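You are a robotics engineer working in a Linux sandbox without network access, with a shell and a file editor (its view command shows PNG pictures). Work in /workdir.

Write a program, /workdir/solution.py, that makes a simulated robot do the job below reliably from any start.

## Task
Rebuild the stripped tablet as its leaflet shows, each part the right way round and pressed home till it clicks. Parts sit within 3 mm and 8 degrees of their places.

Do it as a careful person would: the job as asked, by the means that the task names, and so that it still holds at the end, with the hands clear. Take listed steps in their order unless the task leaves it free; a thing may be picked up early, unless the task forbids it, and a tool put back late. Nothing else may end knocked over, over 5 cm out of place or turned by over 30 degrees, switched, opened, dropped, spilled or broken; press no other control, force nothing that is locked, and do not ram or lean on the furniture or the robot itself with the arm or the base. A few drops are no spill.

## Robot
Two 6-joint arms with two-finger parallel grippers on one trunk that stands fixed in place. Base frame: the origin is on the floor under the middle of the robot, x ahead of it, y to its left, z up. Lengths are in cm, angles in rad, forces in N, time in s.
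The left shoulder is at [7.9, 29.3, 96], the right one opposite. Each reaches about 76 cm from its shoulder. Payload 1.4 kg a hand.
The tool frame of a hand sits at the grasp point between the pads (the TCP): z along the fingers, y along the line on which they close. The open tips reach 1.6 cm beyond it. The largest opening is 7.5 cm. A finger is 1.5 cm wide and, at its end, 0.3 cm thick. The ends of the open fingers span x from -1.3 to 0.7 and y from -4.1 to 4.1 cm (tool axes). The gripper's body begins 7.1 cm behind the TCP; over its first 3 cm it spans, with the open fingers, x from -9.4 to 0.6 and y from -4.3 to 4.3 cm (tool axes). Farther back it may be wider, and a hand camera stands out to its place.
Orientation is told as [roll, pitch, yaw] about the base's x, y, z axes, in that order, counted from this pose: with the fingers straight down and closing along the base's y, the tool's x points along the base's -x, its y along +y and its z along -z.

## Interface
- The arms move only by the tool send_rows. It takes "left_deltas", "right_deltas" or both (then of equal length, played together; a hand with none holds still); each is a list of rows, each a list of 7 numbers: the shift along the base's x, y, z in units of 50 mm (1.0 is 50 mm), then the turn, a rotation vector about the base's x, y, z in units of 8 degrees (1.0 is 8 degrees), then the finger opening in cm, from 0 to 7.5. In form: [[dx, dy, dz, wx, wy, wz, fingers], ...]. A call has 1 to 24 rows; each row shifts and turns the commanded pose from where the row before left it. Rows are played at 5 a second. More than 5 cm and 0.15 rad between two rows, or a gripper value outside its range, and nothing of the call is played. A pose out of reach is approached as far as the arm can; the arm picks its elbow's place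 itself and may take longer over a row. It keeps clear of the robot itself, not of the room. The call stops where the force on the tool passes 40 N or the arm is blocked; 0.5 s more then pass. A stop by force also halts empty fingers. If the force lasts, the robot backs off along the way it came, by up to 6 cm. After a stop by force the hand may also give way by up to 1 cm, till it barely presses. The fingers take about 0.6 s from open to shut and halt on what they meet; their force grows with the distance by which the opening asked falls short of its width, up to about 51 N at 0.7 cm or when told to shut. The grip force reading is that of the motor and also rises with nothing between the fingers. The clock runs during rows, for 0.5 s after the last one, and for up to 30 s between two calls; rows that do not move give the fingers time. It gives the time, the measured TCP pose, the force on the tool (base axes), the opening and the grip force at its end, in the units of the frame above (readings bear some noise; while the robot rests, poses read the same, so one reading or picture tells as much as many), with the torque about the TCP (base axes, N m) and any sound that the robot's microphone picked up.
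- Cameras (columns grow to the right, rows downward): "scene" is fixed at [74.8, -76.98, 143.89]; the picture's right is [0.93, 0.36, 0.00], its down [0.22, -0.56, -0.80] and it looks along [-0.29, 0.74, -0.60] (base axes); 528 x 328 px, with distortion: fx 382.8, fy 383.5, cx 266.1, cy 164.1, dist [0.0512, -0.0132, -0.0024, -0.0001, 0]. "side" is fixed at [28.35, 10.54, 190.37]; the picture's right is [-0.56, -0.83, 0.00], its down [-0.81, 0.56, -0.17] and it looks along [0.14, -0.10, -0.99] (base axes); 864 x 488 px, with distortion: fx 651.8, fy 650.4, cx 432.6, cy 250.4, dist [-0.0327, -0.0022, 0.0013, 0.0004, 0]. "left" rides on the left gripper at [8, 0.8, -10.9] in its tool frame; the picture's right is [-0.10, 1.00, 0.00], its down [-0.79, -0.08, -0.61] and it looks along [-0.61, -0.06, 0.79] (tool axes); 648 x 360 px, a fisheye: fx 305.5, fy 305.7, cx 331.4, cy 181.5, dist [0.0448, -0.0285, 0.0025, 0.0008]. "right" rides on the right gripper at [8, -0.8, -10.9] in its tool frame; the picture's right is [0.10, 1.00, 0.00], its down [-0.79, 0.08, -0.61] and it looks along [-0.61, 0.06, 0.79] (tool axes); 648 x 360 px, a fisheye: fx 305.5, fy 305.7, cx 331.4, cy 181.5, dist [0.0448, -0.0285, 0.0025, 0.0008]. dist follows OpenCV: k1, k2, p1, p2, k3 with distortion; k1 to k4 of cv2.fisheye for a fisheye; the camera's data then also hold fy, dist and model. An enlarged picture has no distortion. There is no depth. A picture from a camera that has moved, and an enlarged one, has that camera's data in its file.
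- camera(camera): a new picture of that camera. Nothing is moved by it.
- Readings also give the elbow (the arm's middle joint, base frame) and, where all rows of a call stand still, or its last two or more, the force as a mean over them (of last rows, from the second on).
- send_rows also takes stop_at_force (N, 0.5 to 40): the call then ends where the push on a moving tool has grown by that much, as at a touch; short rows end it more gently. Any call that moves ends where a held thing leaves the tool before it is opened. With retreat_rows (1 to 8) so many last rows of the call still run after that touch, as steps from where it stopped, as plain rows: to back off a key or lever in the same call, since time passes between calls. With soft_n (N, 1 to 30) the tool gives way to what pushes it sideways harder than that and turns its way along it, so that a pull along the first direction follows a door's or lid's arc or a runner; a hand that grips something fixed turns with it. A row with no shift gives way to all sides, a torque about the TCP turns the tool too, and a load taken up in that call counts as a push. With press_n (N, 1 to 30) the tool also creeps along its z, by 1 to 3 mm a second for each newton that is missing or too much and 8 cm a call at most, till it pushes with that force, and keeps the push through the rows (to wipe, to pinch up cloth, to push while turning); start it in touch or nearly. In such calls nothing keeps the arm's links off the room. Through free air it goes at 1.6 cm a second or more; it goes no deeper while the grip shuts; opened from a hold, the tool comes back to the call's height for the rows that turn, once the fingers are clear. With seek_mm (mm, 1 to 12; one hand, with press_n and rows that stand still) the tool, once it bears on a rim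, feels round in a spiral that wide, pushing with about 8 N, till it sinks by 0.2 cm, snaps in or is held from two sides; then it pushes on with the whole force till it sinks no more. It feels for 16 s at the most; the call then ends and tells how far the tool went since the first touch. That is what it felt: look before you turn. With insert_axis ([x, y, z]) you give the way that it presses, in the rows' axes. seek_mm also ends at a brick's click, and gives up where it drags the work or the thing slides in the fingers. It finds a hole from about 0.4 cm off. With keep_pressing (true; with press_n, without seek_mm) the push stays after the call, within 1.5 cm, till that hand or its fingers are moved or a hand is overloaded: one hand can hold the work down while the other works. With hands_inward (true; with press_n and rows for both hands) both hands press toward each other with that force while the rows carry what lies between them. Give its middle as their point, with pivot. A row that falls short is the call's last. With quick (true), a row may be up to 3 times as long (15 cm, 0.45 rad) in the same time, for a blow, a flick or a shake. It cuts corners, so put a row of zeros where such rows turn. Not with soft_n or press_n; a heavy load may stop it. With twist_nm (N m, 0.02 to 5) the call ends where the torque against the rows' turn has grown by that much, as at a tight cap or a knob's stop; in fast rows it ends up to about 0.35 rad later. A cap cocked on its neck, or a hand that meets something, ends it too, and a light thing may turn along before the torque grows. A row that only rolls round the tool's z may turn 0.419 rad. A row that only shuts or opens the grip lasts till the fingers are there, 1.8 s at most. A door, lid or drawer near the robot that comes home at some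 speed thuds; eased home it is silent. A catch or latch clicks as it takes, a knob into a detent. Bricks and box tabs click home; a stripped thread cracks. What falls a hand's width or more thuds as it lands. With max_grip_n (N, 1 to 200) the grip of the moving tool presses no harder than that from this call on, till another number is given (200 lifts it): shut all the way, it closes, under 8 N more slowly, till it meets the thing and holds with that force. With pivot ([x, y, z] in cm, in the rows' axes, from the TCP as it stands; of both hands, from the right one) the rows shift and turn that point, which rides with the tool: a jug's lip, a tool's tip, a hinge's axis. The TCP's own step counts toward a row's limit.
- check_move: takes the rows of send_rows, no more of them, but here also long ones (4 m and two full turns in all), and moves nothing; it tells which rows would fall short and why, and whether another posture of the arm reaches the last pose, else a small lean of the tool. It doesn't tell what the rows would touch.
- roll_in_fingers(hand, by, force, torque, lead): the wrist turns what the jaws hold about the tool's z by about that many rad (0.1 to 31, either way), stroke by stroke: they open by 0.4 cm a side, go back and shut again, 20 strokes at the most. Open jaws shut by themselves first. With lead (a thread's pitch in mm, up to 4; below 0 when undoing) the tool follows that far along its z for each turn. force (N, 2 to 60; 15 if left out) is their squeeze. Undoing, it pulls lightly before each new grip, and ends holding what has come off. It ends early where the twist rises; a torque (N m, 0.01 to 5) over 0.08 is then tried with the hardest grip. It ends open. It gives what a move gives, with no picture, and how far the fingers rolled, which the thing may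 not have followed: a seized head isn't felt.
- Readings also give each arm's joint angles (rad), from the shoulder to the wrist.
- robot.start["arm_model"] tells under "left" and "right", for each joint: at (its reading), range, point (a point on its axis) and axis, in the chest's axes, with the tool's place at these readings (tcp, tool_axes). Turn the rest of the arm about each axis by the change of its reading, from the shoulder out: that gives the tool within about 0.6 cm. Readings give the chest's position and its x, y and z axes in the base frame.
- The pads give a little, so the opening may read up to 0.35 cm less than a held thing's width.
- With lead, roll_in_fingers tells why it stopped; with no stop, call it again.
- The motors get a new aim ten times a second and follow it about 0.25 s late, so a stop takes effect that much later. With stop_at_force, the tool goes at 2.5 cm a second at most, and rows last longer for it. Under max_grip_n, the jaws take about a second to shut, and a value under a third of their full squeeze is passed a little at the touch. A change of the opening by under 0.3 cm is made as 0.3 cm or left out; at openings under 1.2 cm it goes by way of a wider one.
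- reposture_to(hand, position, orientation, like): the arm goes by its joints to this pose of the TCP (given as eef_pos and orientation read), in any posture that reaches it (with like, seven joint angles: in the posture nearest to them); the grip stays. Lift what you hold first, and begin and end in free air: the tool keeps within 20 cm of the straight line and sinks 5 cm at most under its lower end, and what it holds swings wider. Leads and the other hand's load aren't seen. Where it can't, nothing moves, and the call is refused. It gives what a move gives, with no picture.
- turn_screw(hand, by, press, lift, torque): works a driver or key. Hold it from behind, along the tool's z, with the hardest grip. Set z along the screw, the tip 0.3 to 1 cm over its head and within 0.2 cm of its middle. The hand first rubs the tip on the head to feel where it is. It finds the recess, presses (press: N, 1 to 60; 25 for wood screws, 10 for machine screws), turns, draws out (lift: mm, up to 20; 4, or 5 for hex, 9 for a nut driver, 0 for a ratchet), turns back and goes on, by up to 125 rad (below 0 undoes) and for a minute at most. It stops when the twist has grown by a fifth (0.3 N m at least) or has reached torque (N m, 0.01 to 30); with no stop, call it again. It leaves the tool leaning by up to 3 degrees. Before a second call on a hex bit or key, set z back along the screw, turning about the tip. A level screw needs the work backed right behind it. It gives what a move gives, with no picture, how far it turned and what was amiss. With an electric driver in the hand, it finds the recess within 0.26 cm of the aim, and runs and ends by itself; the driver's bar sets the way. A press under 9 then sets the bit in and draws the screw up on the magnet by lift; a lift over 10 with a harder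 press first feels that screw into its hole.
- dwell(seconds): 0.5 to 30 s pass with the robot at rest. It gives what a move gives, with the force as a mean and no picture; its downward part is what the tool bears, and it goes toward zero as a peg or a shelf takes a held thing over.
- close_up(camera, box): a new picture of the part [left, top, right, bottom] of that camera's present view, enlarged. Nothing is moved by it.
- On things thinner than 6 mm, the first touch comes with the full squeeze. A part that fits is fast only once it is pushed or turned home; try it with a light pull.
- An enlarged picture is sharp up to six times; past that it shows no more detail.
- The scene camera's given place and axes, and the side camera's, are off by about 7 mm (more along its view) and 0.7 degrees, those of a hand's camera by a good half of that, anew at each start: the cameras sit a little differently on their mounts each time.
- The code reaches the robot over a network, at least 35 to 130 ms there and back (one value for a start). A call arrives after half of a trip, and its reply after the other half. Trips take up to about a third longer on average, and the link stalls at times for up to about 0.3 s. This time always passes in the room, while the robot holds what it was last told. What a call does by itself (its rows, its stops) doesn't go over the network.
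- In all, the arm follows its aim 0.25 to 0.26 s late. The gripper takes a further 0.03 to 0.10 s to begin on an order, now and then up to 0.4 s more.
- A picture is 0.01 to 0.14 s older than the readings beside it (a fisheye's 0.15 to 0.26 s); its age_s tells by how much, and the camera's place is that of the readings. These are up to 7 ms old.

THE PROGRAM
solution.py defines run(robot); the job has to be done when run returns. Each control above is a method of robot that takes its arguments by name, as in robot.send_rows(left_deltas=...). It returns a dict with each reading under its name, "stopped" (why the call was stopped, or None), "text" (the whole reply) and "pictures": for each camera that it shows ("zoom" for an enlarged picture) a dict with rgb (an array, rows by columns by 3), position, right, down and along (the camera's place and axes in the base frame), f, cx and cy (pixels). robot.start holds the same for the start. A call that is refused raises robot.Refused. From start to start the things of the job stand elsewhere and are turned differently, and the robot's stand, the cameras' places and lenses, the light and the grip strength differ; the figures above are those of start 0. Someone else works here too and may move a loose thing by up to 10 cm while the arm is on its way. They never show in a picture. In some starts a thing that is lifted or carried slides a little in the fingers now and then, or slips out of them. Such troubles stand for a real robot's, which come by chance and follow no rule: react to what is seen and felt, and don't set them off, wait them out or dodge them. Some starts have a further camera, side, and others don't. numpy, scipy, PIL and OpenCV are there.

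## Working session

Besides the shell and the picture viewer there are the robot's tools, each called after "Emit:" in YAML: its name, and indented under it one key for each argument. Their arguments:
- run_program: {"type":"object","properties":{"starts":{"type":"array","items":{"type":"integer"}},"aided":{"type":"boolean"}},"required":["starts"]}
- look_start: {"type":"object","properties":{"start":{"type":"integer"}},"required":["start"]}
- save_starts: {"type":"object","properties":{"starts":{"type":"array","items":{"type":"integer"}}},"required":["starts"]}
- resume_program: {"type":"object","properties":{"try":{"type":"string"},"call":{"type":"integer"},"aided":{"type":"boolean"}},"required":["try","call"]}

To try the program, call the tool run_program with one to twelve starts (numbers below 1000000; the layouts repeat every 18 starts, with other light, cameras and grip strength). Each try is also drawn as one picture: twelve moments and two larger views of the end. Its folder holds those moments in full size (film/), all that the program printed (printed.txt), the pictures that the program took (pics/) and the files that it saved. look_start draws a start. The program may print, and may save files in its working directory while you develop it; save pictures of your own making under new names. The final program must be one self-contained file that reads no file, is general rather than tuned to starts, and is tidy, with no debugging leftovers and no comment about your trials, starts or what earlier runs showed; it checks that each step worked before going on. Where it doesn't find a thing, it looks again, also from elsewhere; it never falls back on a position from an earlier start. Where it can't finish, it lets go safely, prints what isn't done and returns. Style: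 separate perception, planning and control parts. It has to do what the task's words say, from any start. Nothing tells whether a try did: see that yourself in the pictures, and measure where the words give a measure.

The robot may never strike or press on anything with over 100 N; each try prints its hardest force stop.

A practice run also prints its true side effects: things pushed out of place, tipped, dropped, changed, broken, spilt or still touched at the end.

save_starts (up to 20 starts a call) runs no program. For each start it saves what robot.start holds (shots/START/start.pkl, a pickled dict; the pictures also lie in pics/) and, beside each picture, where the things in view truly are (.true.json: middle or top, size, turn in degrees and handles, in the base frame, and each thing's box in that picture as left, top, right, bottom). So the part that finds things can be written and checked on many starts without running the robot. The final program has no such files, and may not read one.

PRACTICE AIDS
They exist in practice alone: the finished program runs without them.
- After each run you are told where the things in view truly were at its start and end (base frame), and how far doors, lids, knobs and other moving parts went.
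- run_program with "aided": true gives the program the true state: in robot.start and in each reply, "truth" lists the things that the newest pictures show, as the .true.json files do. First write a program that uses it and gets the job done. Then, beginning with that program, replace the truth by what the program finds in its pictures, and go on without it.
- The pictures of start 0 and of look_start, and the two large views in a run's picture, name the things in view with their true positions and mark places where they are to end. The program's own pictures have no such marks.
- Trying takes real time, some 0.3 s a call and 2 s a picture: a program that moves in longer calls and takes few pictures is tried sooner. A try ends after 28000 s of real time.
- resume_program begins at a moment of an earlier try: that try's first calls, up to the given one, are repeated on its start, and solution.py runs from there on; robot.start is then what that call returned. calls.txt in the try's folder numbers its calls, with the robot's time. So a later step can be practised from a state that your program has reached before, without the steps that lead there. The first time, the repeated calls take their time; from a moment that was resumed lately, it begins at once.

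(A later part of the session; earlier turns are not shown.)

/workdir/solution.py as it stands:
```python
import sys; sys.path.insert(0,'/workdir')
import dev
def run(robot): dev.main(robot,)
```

```bash
cd /workdir; ls; wc -l src/*; cat build.py; cat ed.py
```

```text
__pycache__
alltrue.txt
an1.py
an10.py
an11.py
an2.py
an3.py
an4.py
an5.py
an6.py
an7.py
an8.py
an9.py
ba.py
build.py
cal1.py
cal2.py
common.py
core.py
dev.py
devlib.py
ed.py
exp_pick1.py
geo.py
layouts.pkl
lg.py
mont.py
pics
plt.py
runs
shots
show.py
solution.py
src
start0
t1.py
t10.py
t11.py
t12.py
t13.py
t14.py
t15.py
t16.py
t2.py
t3.py
t4.py
t5.py
t6.py
t7.py
t8.py
t9.py
v
vt.py
xlib.py
  100 src/00_head.py
  273 src/10_catalogue.py
  390 src/20_vision.py
  157 src/25_scene.py
   82 src/30_kinematics.py
  209 src/35_planner.py
  189 src/40_arm.py
  311 src/50_skills.py
  270 src/60_job.py
 1981 total
"""python build.py            -> core.py (with DEV lines)
python build.py final      -> also solution.py (self-contained)
python build.py dev "k=v"  -> also solution.py stub calling dev.main(robot, k=v)"""
import glob,sys,re
src=''.join(open(f).read() for f in sorted(glob.glob('/workdir/src/*.py')))
open('/workdir/core.py','w').write(src.rstrip()+'\n')
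if len(sys.argv)>1 and sys.argv[1]=='final':
    out='\n'.join(l for l in src.split('\n') if not l.endswith('# DEV'))
    out=re.sub(r'\n+(# =====+\n# \w)',r'\n\n\n\1',out).rstrip()+'\n'
    compile(out,'solution.py','exec'); open('/workdir/solution.py','w').write(out); print(len(out.split('\n')),'lines')
if len(sys.argv)>1 and sys.argv[1]=='dev':
    open('/workdir/solution.py','w').write("import sys; sys.path.insert(0,'/workdir')\nimport dev\ndef run(robot): dev.main(robot,%s)\n"%(sys.argv[2] if len(sys.argv)>2 else ''))
def sub(name,old,new,count=1):
    import glob
    p=glob.glob('/workdir/src/%s*.py'%name)[0]; s=open(p).read()
    assert s.count(old)>=1,('MISSING',name,old[:70])
    assert count!=1 or s.count(old)==1,('AMBIGUOUS',name,old[:70])
    open(p,'w').write(s.replace(old,new))
def between(name,start,end,new):
    import glob
    p=glob.glob('/workdir/src/%s*.py'%name)[0]; s=open(p).read()
    i=s.index(start); j=s.index(end,i+1) if end else len(s)
    open(p,'w').write(s[:i]+new+s[j:])
```

```bash
cd /workdir; cat src/00_head.py src/10_catalogue.py
```

```text
"""Rebuild the stripped tablet in the order of its leaflet.

Layout of this file
  geometry    rigid transforms
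  catalogue   shape, print and seat of every part, and the order of the leaflet
  perception  pictures, search and edge fitting of the catalogue's models
  planning    arm kinematics, choice of hand and grip
  control     friction-aware arm motion, looking, picking, placing, pressing
  job         the leaflet's steps with their checks and retries

Lengths are in cm, angles in rad, forces in N.
"""
import itertools
from collections import namedtuple

import cv2
import numpy as np
from scipy.linalg import block_diag
from scipy.spatial.transform import Rotation


# ============================================================================
# Geometry
# ============================================================================

def pose(xyz=(0, 0, 0), rot=None):
    """A 4x4 transform from a position and a rotation matrix."""
    T = np.eye(4)
    T[:3, 3] = xyz
    if rot is not None:
        T[:3, :3] = rot
    return T


def turn(rotvec):
    return cv2.Rodrigues(np.asarray(rotvec, float))[0]


def rotvec(R):
    return Rotation.from_matrix(R[:3, :3]).as_rotvec()


def flat(x, y, z=0.0, yaw=0.0):
    """The pose of a thing that lies level."""
    return pose((x, y, z), turn((0, 0, yaw)))


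def inv(T):
    return pose(-T[:3, :3].T @ T[:3, 3], T[:3, :3].T)


def apply(T, points):
    return np.asarray(points, float) @ T[:3, :3].T + T[:3, 3]


def step(xi):
    """A small motion (shift, rotation vector) as a transform."""
    return pose(xi[:3], turn(xi[3:]))


def unstep(T):
    return np.r_[T[:3, 3], rotvec(T)]


def wrap(angle):
    return (angle + np.pi) % (2 * np.pi) - np.pi


def yaw_of(T):
    return np.arctan2(T[1, 0] - T[0, 1], T[0, 0] + T[1, 1])


def tilt_of(T):
    return np.arccos(np.clip(T[2, 2], -1, 1))


def levelled(T, z=None):
    return flat(T[0, 3], T[1, 3], T[2, 3] if z is None else z, yaw_of(T))


def lifted(T, height):
    return flat(0, 0, height) @ T


def apart(A, B):
    """Distance between two poses as seen from above."""
    return np.linalg.norm(A[:2, 3] - B[:2, 3])


def unit(v):
    return v / np.maximum(np.linalg.norm(v, axis=-1, keepdims=True), 1e-9)


class Setback(Exception):
    """A step did not go as meant; the job takes stock and tries again."""
def TRACE(*args): pass  # DEV
def LOG(*args): pass  # DEV
def MOTION(*args): pass  # DEV
def REPORT(*args): pass  # DEV
def CHECKPOINT(*args): pass  # DEV

# ============================================================================
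# Catalogue
# ============================================================================
# A model is a pile of upright prisms in painting order; a print is a prism of
# no height. Its frame lies at the middle of its underside, turned as in the
# leaflet: x to the right, y towards the main board's end, z up.

Block = namedtuple("Block", "outline foot z0 z1 colour shiny")

BLACK, DARK, SILVER, WHITE = (35, 35, 37), (66, 66, 70), (190, 190, 190), (215, 212, 208)
GOLD, ORANGE, RED, YELLOW = (200, 170, 75), (195, 100, 35), (180, 50, 48), (195, 170, 55)
GREEN, BLUE, PURPLE = (55, 125, 72), (55, 92, 150), (118, 68, 145)
GREY, WALL, MAT, BENCH = (165, 165, 165), (46, 46, 48), (52, 98, 94), (195, 190, 170)

WALL_TOP = 0.125        # height of the guide walls round a seat


def rounded(x, y, w, h, r=0.0):
    """Anticlockwise outline of a rectangle with rounded corners."""
    if r == 0:
        return np.array([(x + w / 2, y + h / 2), (x - w / 2, y + h / 2),
                         (x - w / 2, y - h / 2), (x + w / 2, y - h / 2)])
    rx, ry = min(r, w / 2), min(r, h / 2)
    count = 3 if r < 0.2 else 5 if r < 1.5 else 10
    points = []
    for k, (sx, sy) in enumerate(((1, 1), (-1, 1), (-1, -1), (1, -1))):
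        for a in np.linspace(k, k + 1, count) * np.pi / 2:
            points.append((x + sx * (w / 2 - rx) + rx * np.cos(a),
                           y + sy * (h / 2 - ry) + ry * np.sin(a)))
    points = np.array(points)
    return points[np.linalg.norm(points - np.roll(points, 1, 0), axis=1) > 1e-6]


def box(x, y, w, h, z0, z1, colour, r=0.0, shiny=False):
    outline = rounded(x, y, w, h, r)
    return Block(outline, outline, z0, z1, colour, shiny)


def mark(x, y, w, h, z, colour, r=0.0):
    return box(x, y, w, h, z, z, colour, r)


def fence(x, y, w, h, z0, z1, bevel, colour):
    """The bevelled guide walls round a seat; long sides have only their ends walled."""
    walls, outer = [], 0.095 + bevel
    for side, (length, across, order) in itertools.product((-1, 1), ((w, h, 1), (h, w, -1))):
        for at, run in [(0, length)] if length < 2.4 else [(length / 2 - 0.3, 0.6), (0.3 - length / 2, 0.6)]:
            top, foot = (rounded(*np.add((x, y), (at, side * (across / 2 + outer - thick / 2))[::order]),
                                 *(run, thick)[::order]) for thick in (0.055, 0.055 + bevel))
            walls.append(Block(top, foot, z0, z1, colour, False))
    return walls


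class Model:
    """Blocks, with points along their edges for fitting and a relief for keeping clear."""

    CELL = 0.05

    def __init__(self, blocks):
        self.blocks = blocks
        rows = []
        for index, b in enumerate(blocks):
            for lower, (outline, z) in enumerate([(b.outline, b.z1), (b.foot, b.z0)][:1 + (b.z1 > b.z0)]):
                for start, end in zip(outline, np.roll(outline, -1, 0)):
                    length = np.linalg.norm(end - start)
                    count = max(1, int(length / 0.1))
                    at = start + np.outer((np.arange(count) + 0.5) / count, end - start)
                    rest = (z, *(end - start) / length, 0, index, lower)
                    rows.append(np.c_[at, np.tile(rest, (count, 1))])
        rows = np.vstack(rows)
        self.points, self.tangents = rows[:, :3], rows[:, 3:6]
        self.owner, self.lower = rows[:, 6].astype(int), rows[:, 7] > 0
        self.shiny = np.array([b.shiny for b in blocks])[self.owner]
        self.low, self.high = self.points.min(0), self.points.max(0)
        self.size = self.high - self.low
        self.radius = np.linalg.norm(self.points[:, :2], axis=1).max()
        self.corners = np.c_[rounded(0, 0, *self.size[:2]), np.zeros(4)]
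        self.relief = np.full((self.size[1::-1] / self.CELL).astype(int) + 5, -9, np.float32)
        for b in blocks:
            cv2.fillConvexPoly(self.relief, self.cells(b.foot).astype(np.int32), b.z1)

    def cells(self, points):
        return np.round((points[:, :2] - self.low[:2]) / self.CELL).astype(int) + 2

    def height(self, points):
        """The top surface's height over each point; far below where there is none."""
        column, row = np.clip(self.cells(points), 0, np.array(self.relief.shape[::-1]) - 1).T
        return self.relief[row, column]


def main_board():
    top = 0.28
    return Model([box(0, 0, 9.2, 4.0, 0, 0.23, (50, 103, 62), 0.2),
                  mark(0, 0, 5.8, 3.8, top, (38, 92, 52)),
                  mark(-1.39, 0.53, 1.63, 1.22, top, BLACK), mark(1.8, 0.57, 1.05, 1.15, top, BLACK),
                  mark(0, -1.25, 1.3, 0.55, top, GOLD),
                  *fence(-1.4, 0.6, 2.6, 2.2, top, 0.33, 0.04, SILVER),
                  *fence(1.8, 0.6, 1.8, 2.2, top, 0.33, 0.04, SILVER)])


def socket_board():
    return Model([box(0, 0, 4.4, 1.6, 0, 0.21, BLUE, 0.1), mark(0, 0.43, 1.02, 0.47, 0.22, GOLD),
                  box(0, -0.43, 0.85, 0.66, 0.21, 0.5, SILVER, 0.05, True)])


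def shield_can(w):
    holes = [mark(i * w * 0.228, j * 0.5, w * 0.092, 0.2, 0.29, (55, 55, 60), 1.0)
             for i in (-1, 0, 1) for j in (-1, 0, 1)]
    return Model([box(0, 0, w - 0.02, 2.17, 0, 0.25, SILVER, 0.08, True), *holes])


def heat_sink():
    copper = (190, 108, 55)
    outer_fins = [box(0, side * 1.01, 5.54, 0.17, 0.14, 0.3, copper) for side in (-1, 1)]
    return Model([box(0, 0, 5.6, 2.2, 0, 0.14, copper, 0.08), *outer_fins])


def ribbon():
    top = 0.34
    corners = np.array([(0, 4.3), (-0.42, 3.45), (0.42, 3.45)])
    arrow = Block(corners, corners, top, top, WHITE, False)
    return Model([box(0, -5.0, 1.4, 0.7, 0, top, BLACK), box(0, 5.0, 1.4, 0.7, 0, top, DARK, 0, True),
                  box(0, 0, 1.2, 9.3, top - 0.03, top, (180, 100, 32)), arrow])


def modem():
    pins = [mark(0.2 * k - 0.9, -1.27, 0.12, 0.38, 0.16, (215, 195, 120)) for k in range(10)]
    return Model([box(0, 0, 2.2, 3.0, 0, 0.15, (50, 78, 130), 0.1), *pins,
                  box(0, 0.3, 2.1, 2.3, 0.15, 0.38, WHITE, 0.08),
                  mark(0.02, 0.02, 0.8, 0.88, 0.41, (85, 85, 85))])


def selfie_camera():
    return Model([box(0, 0, 1.1, 1.6, 0, 0.52, PURPLE, 0.1), mark(0, 0.2, 0.34, 0.34, 0.54, WHITE, 1.0),
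                  mark(0, -0.58, 0.92, 0.36, 0.54, (175, 100, 65))])


def rear_camera():
    return Model([box(0, 0, 1.4, 1.9, 0, 0.7, BLACK, 0.1), mark(0, -0.72, 1.22, 0.36, 0.7, (185, 110, 68))])


def motor():
    return Model([box(0, 0, 1.3, 1.3, 0, 0.46, RED, 0.65), mark(0, 0, 1.0, 1.0, 0.47, SILVER, 0.5)])


def headphone_socket():
    return Model([box(0, 0, 1.6, 1.0, 0, 0.57, GREEN, 0.1), mark(0.48, 0, 0.42, 0.82, 0.59, (220, 200, 100))])


def antenna():
    top, copper = 0.54, (175, 135, 65)
    trace = [(-1.15, 0.03, 0.11, 0.6), (-0.86, 0.27, 0.68, 0.11), (-0.56, 0, 0.11, 0.64),
             (-0.29, -0.27, 0.64, 0.11), (-0.02, 0, 0.11, 0.64), (0.26, 0.27, 0.66, 0.11)]
    return Model([box(0, 0, 2.8, 1.0, 0, top, (205, 200, 190), 0.1), mark(0.98, 0, 0.52, 0.52, top, RED, 0.26),
                  *[mark(*t, top, copper) for t in trace]])


def speaker():
    top = 0.73
    slots = [mark(0, 0.19 + 0.232 * k, 1.1, 0.11, top, BLACK) for k in range(6)]
    return Model([box(0, 0, 2.0, 3.6, 0, 0.7, (45, 45, 45), 0.15), mark(0, 0.75, 1.55, 1.65, top, SILVER, 0.3),
                  *slots, mark(-0.36, -1.39, 0.37, 0.36, top, GOLD), mark(0.36, -1.39, 0.37, 0.36, top, GOLD)])


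def battery():
    top = 0.64
    return Model([box(0, 0, 5.6, 8.4, 0, top, (185, 183, 182), 0.15, True),
                  mark(0, 3.94, 5.42, 0.33, top, YELLOW), mark(0, -3.94, 5.42, 0.33, top, YELLOW),
                  mark(0, 3.95, 1.6, 0.5, top, RED), mark(1.52, 2.62, 1.31, 1.31, top, (115, 113, 112))])


def cover():
    top = 0.88
    feet = [mark(sx * 10.78, sy * 6.8, 2.0, 2.0, 0.97, ORANGE, 0.7) for sx, sy in ((-1, -1), (1, -1), (1, 1))]
    posts = [box(0, sy * 2.62, 2.0, 0.8, 1.0, 2.38, ORANGE, 0.1) for sy in (-1, 1)]
    return Model([box(0, 0, 24, 16, 0, top, DARK, 1.2), *feet, mark(-11.13, 7.1, 1.2, 1.2, 0.97, ORANGE, 0.4),
                  mark(-9.2, 5.71, 1.7, 1.72, 1.02, SILVER, 0.85), mark(-9.2, 5.71, 1.3, 1.3, 1.04, BLACK, 0.65),
                  mark(0, 0, 6.86, 6.86, 0.99, (40, 40, 43), 3.42), *posts,
                  box(0, 0, 2.33, 6.15, 2.38, 3.1, ORANGE, 0.2)])


MODELS = {
    "main board": main_board(), "socket board": socket_board(),
    "large can": shield_can(2.6), "small can": shield_can(1.8),
    "heat sink": heat_sink(), "ribbon": ribbon(), "modem": modem(),
    "selfie camera": selfie_camera(), "rear camera": rear_camera(),
    "motor": motor(), "headphone socket": headphone_socket(),
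    "antenna": antenna(), "speaker": speaker(), "battery": battery(), "cover": cover(),
}

# Parts that look the same after this much of a turn.
SYMMETRY = {"large can": np.pi, "small can": np.pi, "heat sink": np.pi, "motor": 0.01}

# How a part is handled: the lowest and highest place of the fingertips above
# its underside, the size of what they close on, and where it is pressed home.
Handling = namedtuple("Handling", "tips size spots", defaults=(None, ((0, 0),)))
HANDLING = {
    "main board": Handling((-0.24, 0.02)),
    "socket board": Handling((-0.24, 0.02), spots=((0, -0.4),)),
    "large can": Handling((-0.14, 0.08)), "small can": Handling((-0.14, 0.08)),
    "heat sink": Handling((-0.14, 0.1)),
    "ribbon": Handling((-0.12, 0.14), spots=((0, 0), (0, 5.0), (0, -5.0))),
    "modem": Handling((-0.12, 0.14)),
    "selfie camera": Handling((0.0, 0.3)), "rear camera": Handling((0.1, 0.4)),
    "motor": Handling((-0.02, 0.26)), "headphone socket": Handling((0.02, 0.32)),
    "antenna": Handling((0.0, 0.3)), "speaker": Handling((0.1, 0.4)),
    "battery": Handling((0.12, 0.4)),
    "cover": Handling((1.7, 2.2), (2.33, 6.15), ((0, 0), (-10, -6), (10, -6), (10, 6), (-10, 4))),
}

# The leaflet's steps in order: the kind of part, the middle of its underside
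# in the shell (whose frame lies on its floor), and the colour that marks it.
Seat = namedtuple("Seat", "kind at colour")
SEATS = [
    Seat("main board", (0, 5.4, 0), GREEN), Seat("socket board", (0, -6.6, 0), BLUE),
    Seat("large can", (-1.4, 6.0, 0.23), None), Seat("small can", (1.8, 6.0, 0.23), None),
    Seat("heat sink", (0, 6.0, 0.5), None),
    Seat("ribbon", (0, -1.0, 0.23), None),
    Seat("modem", (-9.4, 1.4, 0), WHITE), Seat("selfie camera", (-6.4, 6.2, 0), PURPLE),
    Seat("rear camera", (-9.2, 5.6, 0), BLACK),
    Seat("motor", (8.4, -1.0, 0), RED), Seat("headphone socket", (10.6, 0.2, 0), GREEN),
    Seat("antenna", (7.4, 6.6, 0), (205, 190, 145)), Seat("antenna", (9.6, 3.6, 0), (205, 190, 145)),
    Seat("speaker", (-9.2, -5.0, 0), BLACK), Seat("speaker", (9.2, -5.0, 0), BLACK),
    Seat("battery", (-4.0, -1.2, 0), YELLOW), Seat("battery", (4.0, -1.2, 0), YELLOW),
    Seat("cover", (0, 0, 0.13), None),
]

PROUD = 0.11            # a part stands this far above its seat till it clicks
MAT_TOP = 74.2          # height of the work mat
SHELL_FLOOR = 0.35      # the shell's floor above the mat
TRAY_FLOOR = 0.45       # a tray's floor above the mat
PEDESTAL = 0.72         # a part on its pedestal above the tray's floor


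def shell():
    blocks = [box(0, 0, 24, 16, -SHELL_FLOOR, 0.13, WALL, 1.2), mark(0, 0, 23.56, 15.56, 0.02, GREY, 1.0)]
    for seat in SEATS:
        if seat.colour:
            (x, y, _), (w, h, _) = seat.at, MODELS[seat.kind].size
            blocks += [mark(x, y, 0.6 * w, 0.6 * h, 0, seat.colour), *fence(x, y, w, h, 0, WALL_TOP, 0.095, WALL)]
    for side in (-1, 1):        # the clips for the cover
        blocks += [box(side * 11.68, y, 0.2, 1.0, 0, 0.32, WALL) for y in (-2.18, 5.82)]
        blocks += [box(side * 5.54, y, 1.0, 0.2, 0, 0.32, WALL) for y in (-7.7, 7.67)]
    return Model(blocks)


def tray(rows):
    """A tray's model and its pedestals as (kind, x, y); parts lie 3 cm apart in centred rows."""
    sizes = [np.array([MODELS[kind].size[:2] for kind in row]) for row in rows]
    widths = [s[:, 0].sum() + 3 * (len(s) - 1) for s in sizes]
    depth = sum(s[:, 1].max() + 3 for s in sizes) - 3
    blocks, places = [box(0, 0, max(widths) + 1.6, depth + 1.6, -0.33, 0, GREY, 0.5)], []
    y = -depth / 2
    for row, size, width in zip(rows, sizes, widths):
        x, middle = -width / 2, y + size[:, 1].max() / 2
        for kind, (w, h) in zip(row, size):
            places.append((kind, x + w / 2, middle))
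            foot = max(w - 1, 0.7 * w), max(h - 1, 0.7 * h)
            blocks.append(box(x + w / 2, middle, *foot, 0, PEDESTAL - 0.05, (58, 98, 138)))
            x += w + 3
        y += size[:, 1].max() + 3
    return Model(blocks), places


MODELS["shell"] = shell()
TRAYS = {}
MODELS["large tray"], TRAYS["large tray"] = tray([
    ["large can", "small can", "heat sink", "modem"], ["main board", "socket board", "motor"],
    ["battery", "battery", "ribbon"]])
MODELS["small tray"], TRAYS["small tray"] = tray([
    ["rear camera", "selfie camera", "headphone socket", "antenna"], ["speaker", "speaker", "antenna"]])
```

```bash
cd /workdir; cat src/20_vision.py
```

```text
# ============================================================================
# Perception
# ============================================================================
# Bodies are (model, pose) pairs. Everything here works in the camera's frame
# unless a camera pose is passed along.

class Picture:
    """A picture with its lens. `hidden` marks pixels that the fingers cover."""

    def __init__(self, data):
        self.rgb = np.asarray(data["rgb"]).astype(np.float32)
        self.shape = self.rgb.shape[:2]
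        self.f = np.array([data["f"], data.get("fy", data["f"])], float)
        self.c = np.array([data["cx"], data["cy"]], float)
        self.lens = data.get("model")
        self.dist = np.array(data["dist"], float) if self.lens else None
        axes = np.c_[data["right"], data["down"], data["along"]]
        self.told = pose(data["position"], Rotation.from_matrix(axes).as_matrix())
        self.hidden = np.zeros(self.shape, bool)
        self._levels = {}

    def project(self, points):
        points = np.asarray(points, float)
        xy = points[..., :2] / np.maximum(points[..., 2:], 0.5)
        r2 = (xy ** 2).sum(-1, keepdims=True)
        if self.lens == "fisheye":
            r = np.sqrt(r2) + 1e-9
            a = np.arctan(r)
            xy = xy * a * np.polyval(np.r_[self.dist[3::-1], 1], np.minimum(a, 1.25) ** 2) / r
        elif self.lens:
            k1, k2, p1, p2, k3 = self.dist
            r2, x, y = np.minimum(r2, 1.5), xy[..., :1], xy[..., 1:]
            xy = xy * np.polyval([k3, k2, k1, 1], r2) + np.concatenate(
                [2 * p1 * x * y + p2 * (r2 + 2 * x * x), p1 * (r2 + 2 * y * y) + 2 * p2 * x * y], -1)
        return xy * self.f + self.c

    def shows(self, uv, margin=0):
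        """Which pixels lie in the picture and clear of the fingers."""
        h, w = self.shape
        u, v = uv[..., 0], uv[..., 1]
        inside = (u >= margin) & (v >= margin) & (u < w - 1 - margin) & (v < h - 1 - margin)
        return inside & ~self.hidden[np.clip(v, 0, h - 1).astype(int), np.clip(u, 0, w - 1).astype(int)]

    def blurred(self, scale):
        if scale not in self._levels:
            self._levels[scale] = cv2.GaussianBlur(self.rgb, (0, 0), 0.8 * scale)
        return self._levels[scale]


def sample(image, uv, interpolation=cv2.INTER_LINEAR):
    """The image's values at an array of pixel places."""
    grid = uv.reshape(len(uv), -1, 2).astype(np.float32)
    out = cv2.remap(image, grid, None, interpolation, borderMode=cv2.BORDER_REPLICATE)
    return out.reshape(uv.shape[:-1] + image.shape[2:])


def render(bodies, project, shape, up, background=MAT):
    """Paint bodies from the lowest up. Returns colours and, per pixel, the
    number of the face that shows: 2 * block for a top, one more for a side."""
    colours = np.empty(shape + (3,), np.float32)
    colours[:] = background
    faces = np.full(shape, -1, np.float32)
    firsts = np.cumsum([0] + [len(model.blocks) for model, _ in bodies])

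    def paint(uv, colour, face):
        outline = np.round(np.clip(uv, -4000, 4000) * 16).astype(np.int32)
        cv2.fillConvexPoly(colours, outline, colour, shift=4)
        cv2.fillConvexPoly(faces, outline, float(face), shift=4)

    heights = [up @ T[:3, 3] + (model.low[2] if model.low[2] < 0 else 0) for model, T in bodies]
    for k in np.argsort(heights, kind="stable"):
        model, T = bodies[k]
        for index, b in enumerate(model.blocks, firsts[k]):
            n = len(b.outline)
            points = apply(T, np.c_[np.r_[b.outline, b.foot], np.repeat([b.z1, b.z0], n)])
            if points[:, 2].max() < 1:
                continue
            uv = project(points)
            if (uv.max(0) < 0).any() or (uv.min(0) > shape[::-1]).any():
                continue
            if b.z1 > b.z0:
                hull = cv2.convexHull(uv.astype(np.float32))[:, 0]
                paint(hull, tuple(0.55 * v for v in b.colour), 2 * index + 1)
            paint(uv[:n], b.colour, 2 * index)
    return colours, faces


Edges = namedtuple("Edges", "points normals places strength body")
Fit = namedtuple("Fit", "pose score count covariance shares")


def find_edges(picture, group, context, scale, reach):
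    """Where the picture shows the edges that the group's bodies should make.

    For each visible edge point, up to three places along its normal (as
    normal . pixel) at which the colour changes in the expected way."""
    up = group[0][1][:3, 2]
    shape = tuple(int(np.ceil(n / scale)) for n in picture.shape)
    colours, faces = render(group + context, lambda p: picture.project(p) / scale, shape, up)
    parts, first = [], 0
    for k, (model, T) in enumerate(group):
        per_point = 0.1 * picture.f[0] / max(np.linalg.norm(T[:3, 3]), 8.0)
        every = slice(None, None, max(1, int(round(3.5 * scale / per_point))))
        parts.append(np.c_[apply(T, model.points[every]), model.tangents[every] @ T[:3, :3].T,
                           2 * (first + model.owner[every]) + model.lower[every], model.shiny[every],
                           np.full(len(model.points[every]), k)])
        first += len(model.blocks)
    rows = np.vstack(parts)
    uv = picture.project(rows[:, :3])
    keep = (rows[:, 2] > 2) & picture.shows(uv, 2 * scale)
    rows, uv = rows[keep], uv[keep]
    if len(rows) < 4:
        return None
    along = unit(picture.project(rows[:, :3] + 0.01 * rows[:, 3:6]) - uv)
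    normals = np.c_[-along[:, 1], along[:, 0]]
    probe = uv[:, None] / scale + normals[:, None] * np.array([-1.2, 1.9])[:, None]
    face, colour = sample(faces, probe, cv2.INTER_NEAREST), sample(colours, probe, cv2.INTER_NEAREST)
    change = colour[:, 1] - colour[:, 0]
    contrast = np.linalg.norm(change, axis=1)
    any_sign = (face[:, 1] < 0) | (rows[:, 7] > 0)
    own = (face[:, 0] == rows[:, 6]) | (face[:, 0] == rows[:, 6] + 1) & (rows[:, 6] % 2 == 0)
    keep = own & (face[:, 1] != face[:, 0]) & (any_sign | (contrast > 38))
    keep &= picture.shows(uv + 3 * scale * normals) & picture.shows(uv - 3 * scale * normals)
    if keep.sum() < 4:
        return None
    rows, uv, along, normals, change, any_sign = (a[keep] for a in (rows, uv, along, normals, change, any_sign))

    offsets = np.arange(-reach - 2, reach + 3) * scale
    grid = (uv[:, None, None] + normals[:, None, None] * offsets[:, None, None]
            + along[:, None, None] * (np.array([-1.3, 0, 1.3]) * scale)[:, None])
    profile = sample(picture.blurred(scale), grid).mean(2)
    slope = profile[:, 2:] - profile[:, :-2]
    size = np.linalg.norm(slope, axis=2)
    agree = (slope * unit(change)[:, None]).sum(2)
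    response = np.where(any_sign[:, None], size, np.maximum(agree, 0))
    left, mid, right = response[:, :-2], response[:, 1:-1], response[:, 2:]
    peak = (mid > left) & (mid >= right) & (mid > 9) & (mid > 0.55 * size[:, 1:-1])
    peak &= mid > 0.25 * mid.max(1, keepdims=True)
    shift = 0.5 * (left - right) / np.minimum(left - 2 * mid + right, -1e-6)
    best = np.argsort(-mid * peak, axis=1)[:, :3]
    places = np.take_along_axis(offsets[2:-2] + shift * scale, best, 1) + (uv * normals).sum(1)[:, None]
    strength = np.take_along_axis(np.minimum(mid / 30, 1) * peak, best, 1)
    return Edges(rows[:, :3], normals, places, strength, rows[:, 8].astype(int))


def fit(picture, group, pivot, sigma, context=(), slack=0.3, start=None):
    """Move a rigid group of bodies till its edges lie on the picture's.

    The group's poses are given relative to the frame `pivot`, whose expected
    pose in the camera's frame is known to `sigma` (three shifts and three
    turns in that frame). `slack` is how far off the first guess may look, in
    cm. The result holds the fitted pivot, the share of edges that matched (in
    all and per body), their number and the remaining uncertainty."""
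    T = pivot if start is None else start
    prior = np.diag(1 / np.square(sigma))
    pixels = slack * picture.f[0] / np.linalg.norm((T @ group[0][1])[:3, 3])
    scales = [s for s in (8, 4, 2) if pixels > 3 * s]
    stages = [(s, 7, 4.0) for s in scales] + [(1, 7, 3.0), (1, 4, 1.2)]
    for scale, reach, width in stages:
        edges = find_edges(picture, [(m, T @ P) for m, P in group], list(context), scale, reach)
        if edges is None:
            return Fit(T, 0.0, 0, np.diag(np.square(sigma)), np.zeros(len(group)))
        local = apply(inv(T), edges.points)
        for tolerance in np.geomspace(width, 0.9, 6) * scale:
            points = apply(T, local)
            uv = picture.project(points)
            gaps = edges.places - (uv * edges.normals).sum(1)[:, None]
            weights = edges.strength / (1 + (gaps / tolerance) ** 2) ** 2
            choice = weights.argmax(1)[:, None]
            gap, weight = np.take_along_axis(gaps, choice, 1)[:, 0], np.take_along_axis(weights, choice, 1)[:, 0]
            pull = np.stack([((picture.project(points + 0.01 * axis) - uv) * edges.normals).sum(1) / 0.01
                             for axis in T[:3, :3].T], 1)
            J = np.c_[pull, np.cross(local, pull)]
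            weight = weight / (1.5 * scale) ** 2
            information = J.T @ (J * weight[:, None]) + prior
            T = T @ step(np.linalg.solve(information, J.T @ (weight * gap) - prior @ unstep(inv(pivot) @ T)))
    hit = ((np.abs(gaps) < 1.5) & (edges.strength > 0)).any(1)
    shares = np.array([hit[edges.body == k].mean() if (edges.body == k).sum() > 5 else np.nan
                       for k in range(len(group))])
    return Fit(T, hit.mean(), int(hit.sum()), np.linalg.inv(information), shares)


def edge_field(rgb, floor):
    """Colour gradients of about unit length, with hue weighed above brightness."""
    log = np.log(cv2.GaussianBlur(rgb, (0, 0), 1.0) + 25)
    channels = cv2.transform(log, np.array([[0.33, 0.34, 0.33], [1.4, -1.4, 0], [0.6, 0.6, -1.2]]))
    gx, gy = (cv2.Sobel(channels, cv2.CV_32F, dx, 1 - dx, scale=1 / 8) for dx in (1, 0))
    size = np.sqrt((gx ** 2 + gy ** 2).sum(2, keepdims=True) + floor ** 2)
    return gx / size, gy / size


def search(picture, camera, group, centre, reach, yaws, density, backgrounds=(MAT,), count=3):
    """Likely poses of a level group within `reach` of `centre` (its frame's
    place in the base frame), best first, as (score, pose)."""
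    radius = max(model.radius + np.linalg.norm(P[:2, 3]) for model, P in group) + 3 / density
    model, P = group[0]
    plane = centre[2] + P[2, 3] + model.blocks[0].z1
    eye, view = camera[:3, 3], inv(camera)
    half, span = int(radius * density) + 1, int(reach * density) + 1
    axis = np.arange(-half - span, half + span + 1) / density
    ground = np.stack(np.broadcast_arrays(centre[0] + axis[:, None], centre[1] + axis, plane), -1)
    points = apply(view, ground)
    uv = picture.project(points)
    seen = picture.shows(uv) & (points[..., 2] > 2)
    if not seen.any():
        return []
    shrink = picture.f[0] / np.median(np.linalg.norm(points[seen], axis=1)) / density
    top = sample(picture.blurred(max(1, int(0.5 * shrink))), uv)
    seen = cv2.erode(seen.astype(np.float32), np.ones((5, 5)))
    field = [g * seen[..., None] for g in edge_field(top, 0.025)]

    def onto_plane(points):
        rays = points @ camera[:3, :3].T
        spot = eye[:2] + rays[:, :2] * (plane - eye[2]) / np.minimum(rays[:, 2:], -0.1)
        return ((spot - centre[:2]) * density + half)[:, ::-1] * 2 + 0.5

    found = []
    for yaw, background in itertools.product(yaws, backgrounds):
        T = view @ flat(*centre, yaw)
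        size = 2 * half + 1
        colours, _ = render([(m, T @ P) for m, P in group], onto_plane, (2 * size, 2 * size), T[:3, 2], background)
        template = edge_field(cv2.resize(colours, (size, size), interpolation=cv2.INTER_AREA), 0.04)
        energy = sum((g ** 2).sum(2) for g in template)
        match = sum(cv2.matchTemplate(a, b, cv2.TM_CCORR) for a, b in zip(field, template))
        match /= cv2.matchTemplate(seen, energy, cv2.TM_CCORR) + 0.25 * energy.sum()
        for _ in range(count):
            i, j = np.unravel_index(match.argmax(), match.shape)
            found.append((1.25 * match[i, j], flat(centre[0] + (i - span) / density,
                                                   centre[1] + (j - span) / density, centre[2], yaw)))
            cv2.circle(match, (int(j), int(i)), int(0.4 * half) + 1, -1.0, -1)
    found.sort(key=lambda item: -item[0])
    distinct = []
    for score, T in found:
        if all(np.linalg.norm(T[:2, 3] - U[:2, 3]) > 0.4 * radius or abs(wrap(yaw_of(T) - yaw_of(U))) > 0.6
               for _, U in distinct):
            distinct.append((score, T))
    return distinct[:count]


def likeness(picture, model, T):
    """How well the colours on a body's top match the picture's, from 0 to 1."""
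    _, faces = render([(model, T)], picture.project, picture.shape, T[:3, 2])
    faces[picture.hidden] = -1
    ratios, areas = [], []
    for colour in sorted({b.colour for b in model.blocks}):
        tops = [2 * k for k, b in enumerate(model.blocks) if b.colour == colour]
        pixels = picture.rgb[np.isin(faces, tops)]
        if len(pixels) >= 12:
            ratios.append(np.log((np.median(pixels, 0) + 30) / np.add(colour, 30)))
            areas.append(len(pixels))
    if not ratios:
        return 0.0
    ratios, weights = np.array(ratios), np.power(areas, 0.25)
    light = ratios.mean(1)
    tint = np.linalg.norm(ratios - light[:, None], axis=1)
    light -= np.clip(np.average(light, weights=weights), -0.35, 0.35)
    return float(np.exp(-np.average((tint / 0.3) ** 2 + (light / 0.5) ** 2, weights=weights)))


# The hand's frame has the tool's axes and lies midway between the fingertips,
# at the corner that faces the camera. FINGER holds one finger's corners in it.
HAND = pose((0.5, 0, 1.6))
FINGER_END = 0.95       # width of a finger's flat end
FINGER_ROUNDING = 0.11  # how far that end lies beyond the outline that the camera sees
FINGER = np.array([(x, y, z) for z, near, far, thick in ((0.05, 0.06, -1.0, 0.33), (-8.7, 0.3, -9.9, 2.5))
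                   for x in (near, far) for y in (-0.04, thick)])
PALM = np.array(list(itertools.product((0.3, -10.0), (-6.5, 6.5), (-8.5, -12.0))))


def hide_hand(picture, mount, width):
    """Mark what the fingers and the palm cover, for a camera at `mount` in the hand."""
    mask = np.zeros(picture.shape, np.uint8)
    for corners in ((FINGER + (0, width / 2, 0)) * (1, side, 1) for side in (-1, 1)):
        paint_hull(mask, picture, apply(inv(mount), corners))
    paint_hull(mask, picture, apply(inv(mount), PALM))
    picture.hidden = cv2.dilate(mask, np.ones((5, 5))) > 0


def paint_hull(mask, picture, corners):
    share = np.linspace(0, 1, 5)[:, None, None, None]
    points = (share * corners[:, None] + (1 - share) * corners).reshape(-1, 3)
    uv = np.clip(picture.project(points), -3000, 3000).astype(np.int32)
    cv2.fillConvexPoly(mask, cv2.convexHull(uv), 1)


def find_fingertips(pictures, mount, width):
    """The camera's true place in the hand, from pictures of the open fingers over
    different ground: only the fingers are dark in all of them. None if they don't show."""
    picture = pictures[0]
    bright = cv2.GaussianBlur(np.max([p.rgb[..., 1] for p in pictures], 0), (0, 0), 0.7)
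    rays = []
    for side in (-1, 1):
        tip = picture.project(apply(inv(mount), (0, side * width / 2, 0)))
        for reach, up in ((90, 1), (40, 4)):
            corner = tip.round().astype(int) - reach
            patch = cv2.getRectSubPix(bright, (2 * reach + 1,) * 2, (corner + reach).tolist())
            patch = cv2.resize(patch, None, fx=up, fy=up, interpolation=cv2.INTER_CUBIC)
            low, high = np.percentile(patch, (2, 60))
            _, labels = cv2.connectedComponents((patch < (low + high) / 2).astype(np.uint8))
            if high < 1.5 * low or not labels[-1].any():
                return None
            finger = labels == np.bincount(labels[-1][labels[-1] > 0]).argmax()
            top = np.flatnonzero(finger.any(1))[0]
            rows = np.arange(top + 7 * up, top + 21 * up)
            if top == 0 or rows[-1] >= len(finger):
                return None
            inner = [np.flatnonzero(finger[row])[0 if side > 0 else -1] - 0.5 * side for row in rows]
            tip = np.array([np.polyval(np.polyfit(rows, inner, 1), top) + 0.5, top]) / up - 0.5 + corner
        rays.append(mount[:3, :3] @ np.r_[(tip - picture.c) / picture.f, 1])
    depths = np.linalg.lstsq(np.c_[-rays[0], rays[1]], (0, width, 0), rcond=None)[0]
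    place = -(depths[0] * rays[0] + depths[1] * rays[1]) / 2 - (0, 0, FINGER_ROUNDING)
    skew = np.linalg.norm(depths[1] * rays[1] - depths[0] * rays[0] - (0, width, 0))
    return pose(place, mount[:3, :3]) if np.linalg.norm(place - mount[:3, 3]) < 2.5 and skew < 0.15 else None


class Anchor:
    """A frame that stays put: a first guess of its pose, and how far off that may be."""

    def __init__(self, guess):
        self.pose, self.sigma = guess, np.array((1.5, 1.5, 0.1, 0.001, 0.001, 0.03))


class Belief:
    """How far a hand truly lies from where its motors read it.

    A Gaussian process over the sightings of anchors: steady offsets of the joints,
    the hand and the base, a part that changes with posture, a part that drifts
    from look to look, and the error of each anchor's own guess."""

    JOINT, HAND, BASE = (0.01, 0.01, 0.015, 0.02, 0.02, 0.04), (0.4,) * 3 + (0.04,) * 3, (0.3,) * 3 + (0.005,) * 3
    POSTURE, DRIFT = np.repeat([0.3, 0.008], 3), np.repeat([0.08, 0.004], 3)
    MEMORY = 60

    def __init__(self, chain):
        self.chain, self.sightings, self.looks = chain, [], 0

    def _describe(self, q, anchor):
        hand = self.chain.forward(q) @ HAND
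        steady = np.hstack([self.chain.jacobian(q) * self.JOINT,
                            np.kron(np.eye(2), hand[:3, :3]) * self.HAND, np.diag(self.BASE)])
        own = np.eye(6)
        own[:3, 3:] = np.cross(np.eye(3), hand[:3, 3] - anchor.pose[:3, 3]).T
        return q, self.looks, anchor, steady, own * anchor.sigma

    def _kernel(self, these, those):
        (q, t, anchor, steady, own), (q2, t2, anchor2, steady2, own2) = zip(*these), zip(*those)
        distance = np.linalg.norm(np.array(q)[:, None] - np.array(q2), axis=2)
        later = np.abs(np.subtract.outer(t, t2))
        same = np.array([[a is b for b in anchor2] for a in anchor], float)
        return (np.vstack(steady) @ np.vstack(steady2).T
                + np.kron(same, np.ones((6, 6))) * (np.vstack(own) @ np.vstack(own2).T)
                + np.kron(np.exp(-distance ** 2 / 0.5), np.diag(self.POSTURE ** 2))
                + np.kron(np.exp(-later / 3 - distance / 0.4), np.diag(self.DRIFT ** 2)))

    def note(self, q, anchor, hand, covariance):
        """At the joint angles q the hand was seen at `hand`, taking the anchor's guess as true."""
        self.looks += 1
        read = self.chain.forward(q) @ HAND
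        error = np.r_[hand[:3, 3] - read[:3, 3], rotvec(hand[:3, :3] @ read[:3, :3].T)]
        if len(self.sightings) >= self.MEMORY:
            angles = np.array([s[0][0] for s in self.sightings])
            gaps = np.linalg.norm(angles[:, None] - angles, axis=2) + np.tril(np.full((len(angles),) * 2, 9.0))
            del self.sightings[gaps[:-10].min(1).argmin()]
        self.sightings.append((self._describe(q, anchor), error, covariance))
        inputs, errors, noises = zip(*self.sightings)
        self.weights = np.linalg.solve(self._kernel(inputs, inputs) + block_diag(*noises), np.concatenate(errors))

    def knows(self, anchor):
        return any(inputs[2] is anchor for inputs, _, _ in self.sightings)

    def error(self, q, anchor):
        if not self.sightings:
            return np.zeros(6)
        return self._kernel([self._describe(q, anchor)], [s[0] for s in self.sightings]) @ self.weights

    def hand(self, q, anchor):
        error, read = self.error(q, anchor), self.chain.forward(q) @ HAND
        return pose(read[:3, 3] + error[:3], turn(error[3:]) @ read[:3, :3])

    def tool(self, hand, anchor, rounds=3):
        """The tool pose that the motors read when the hand is at a pose."""
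        tool = hand @ inv(HAND)
        for _ in range(rounds):
            error = self.error(self.chain.inverse(tool)[0], anchor)
            tool = pose(hand[:3, 3] - error[:3], turn(-error[3:]) @ hand[:3, :3]) @ inv(HAND)
        return tool

    def joints(self, hand, anchor):
        return self.chain.solve(self.tool(hand, anchor))
```

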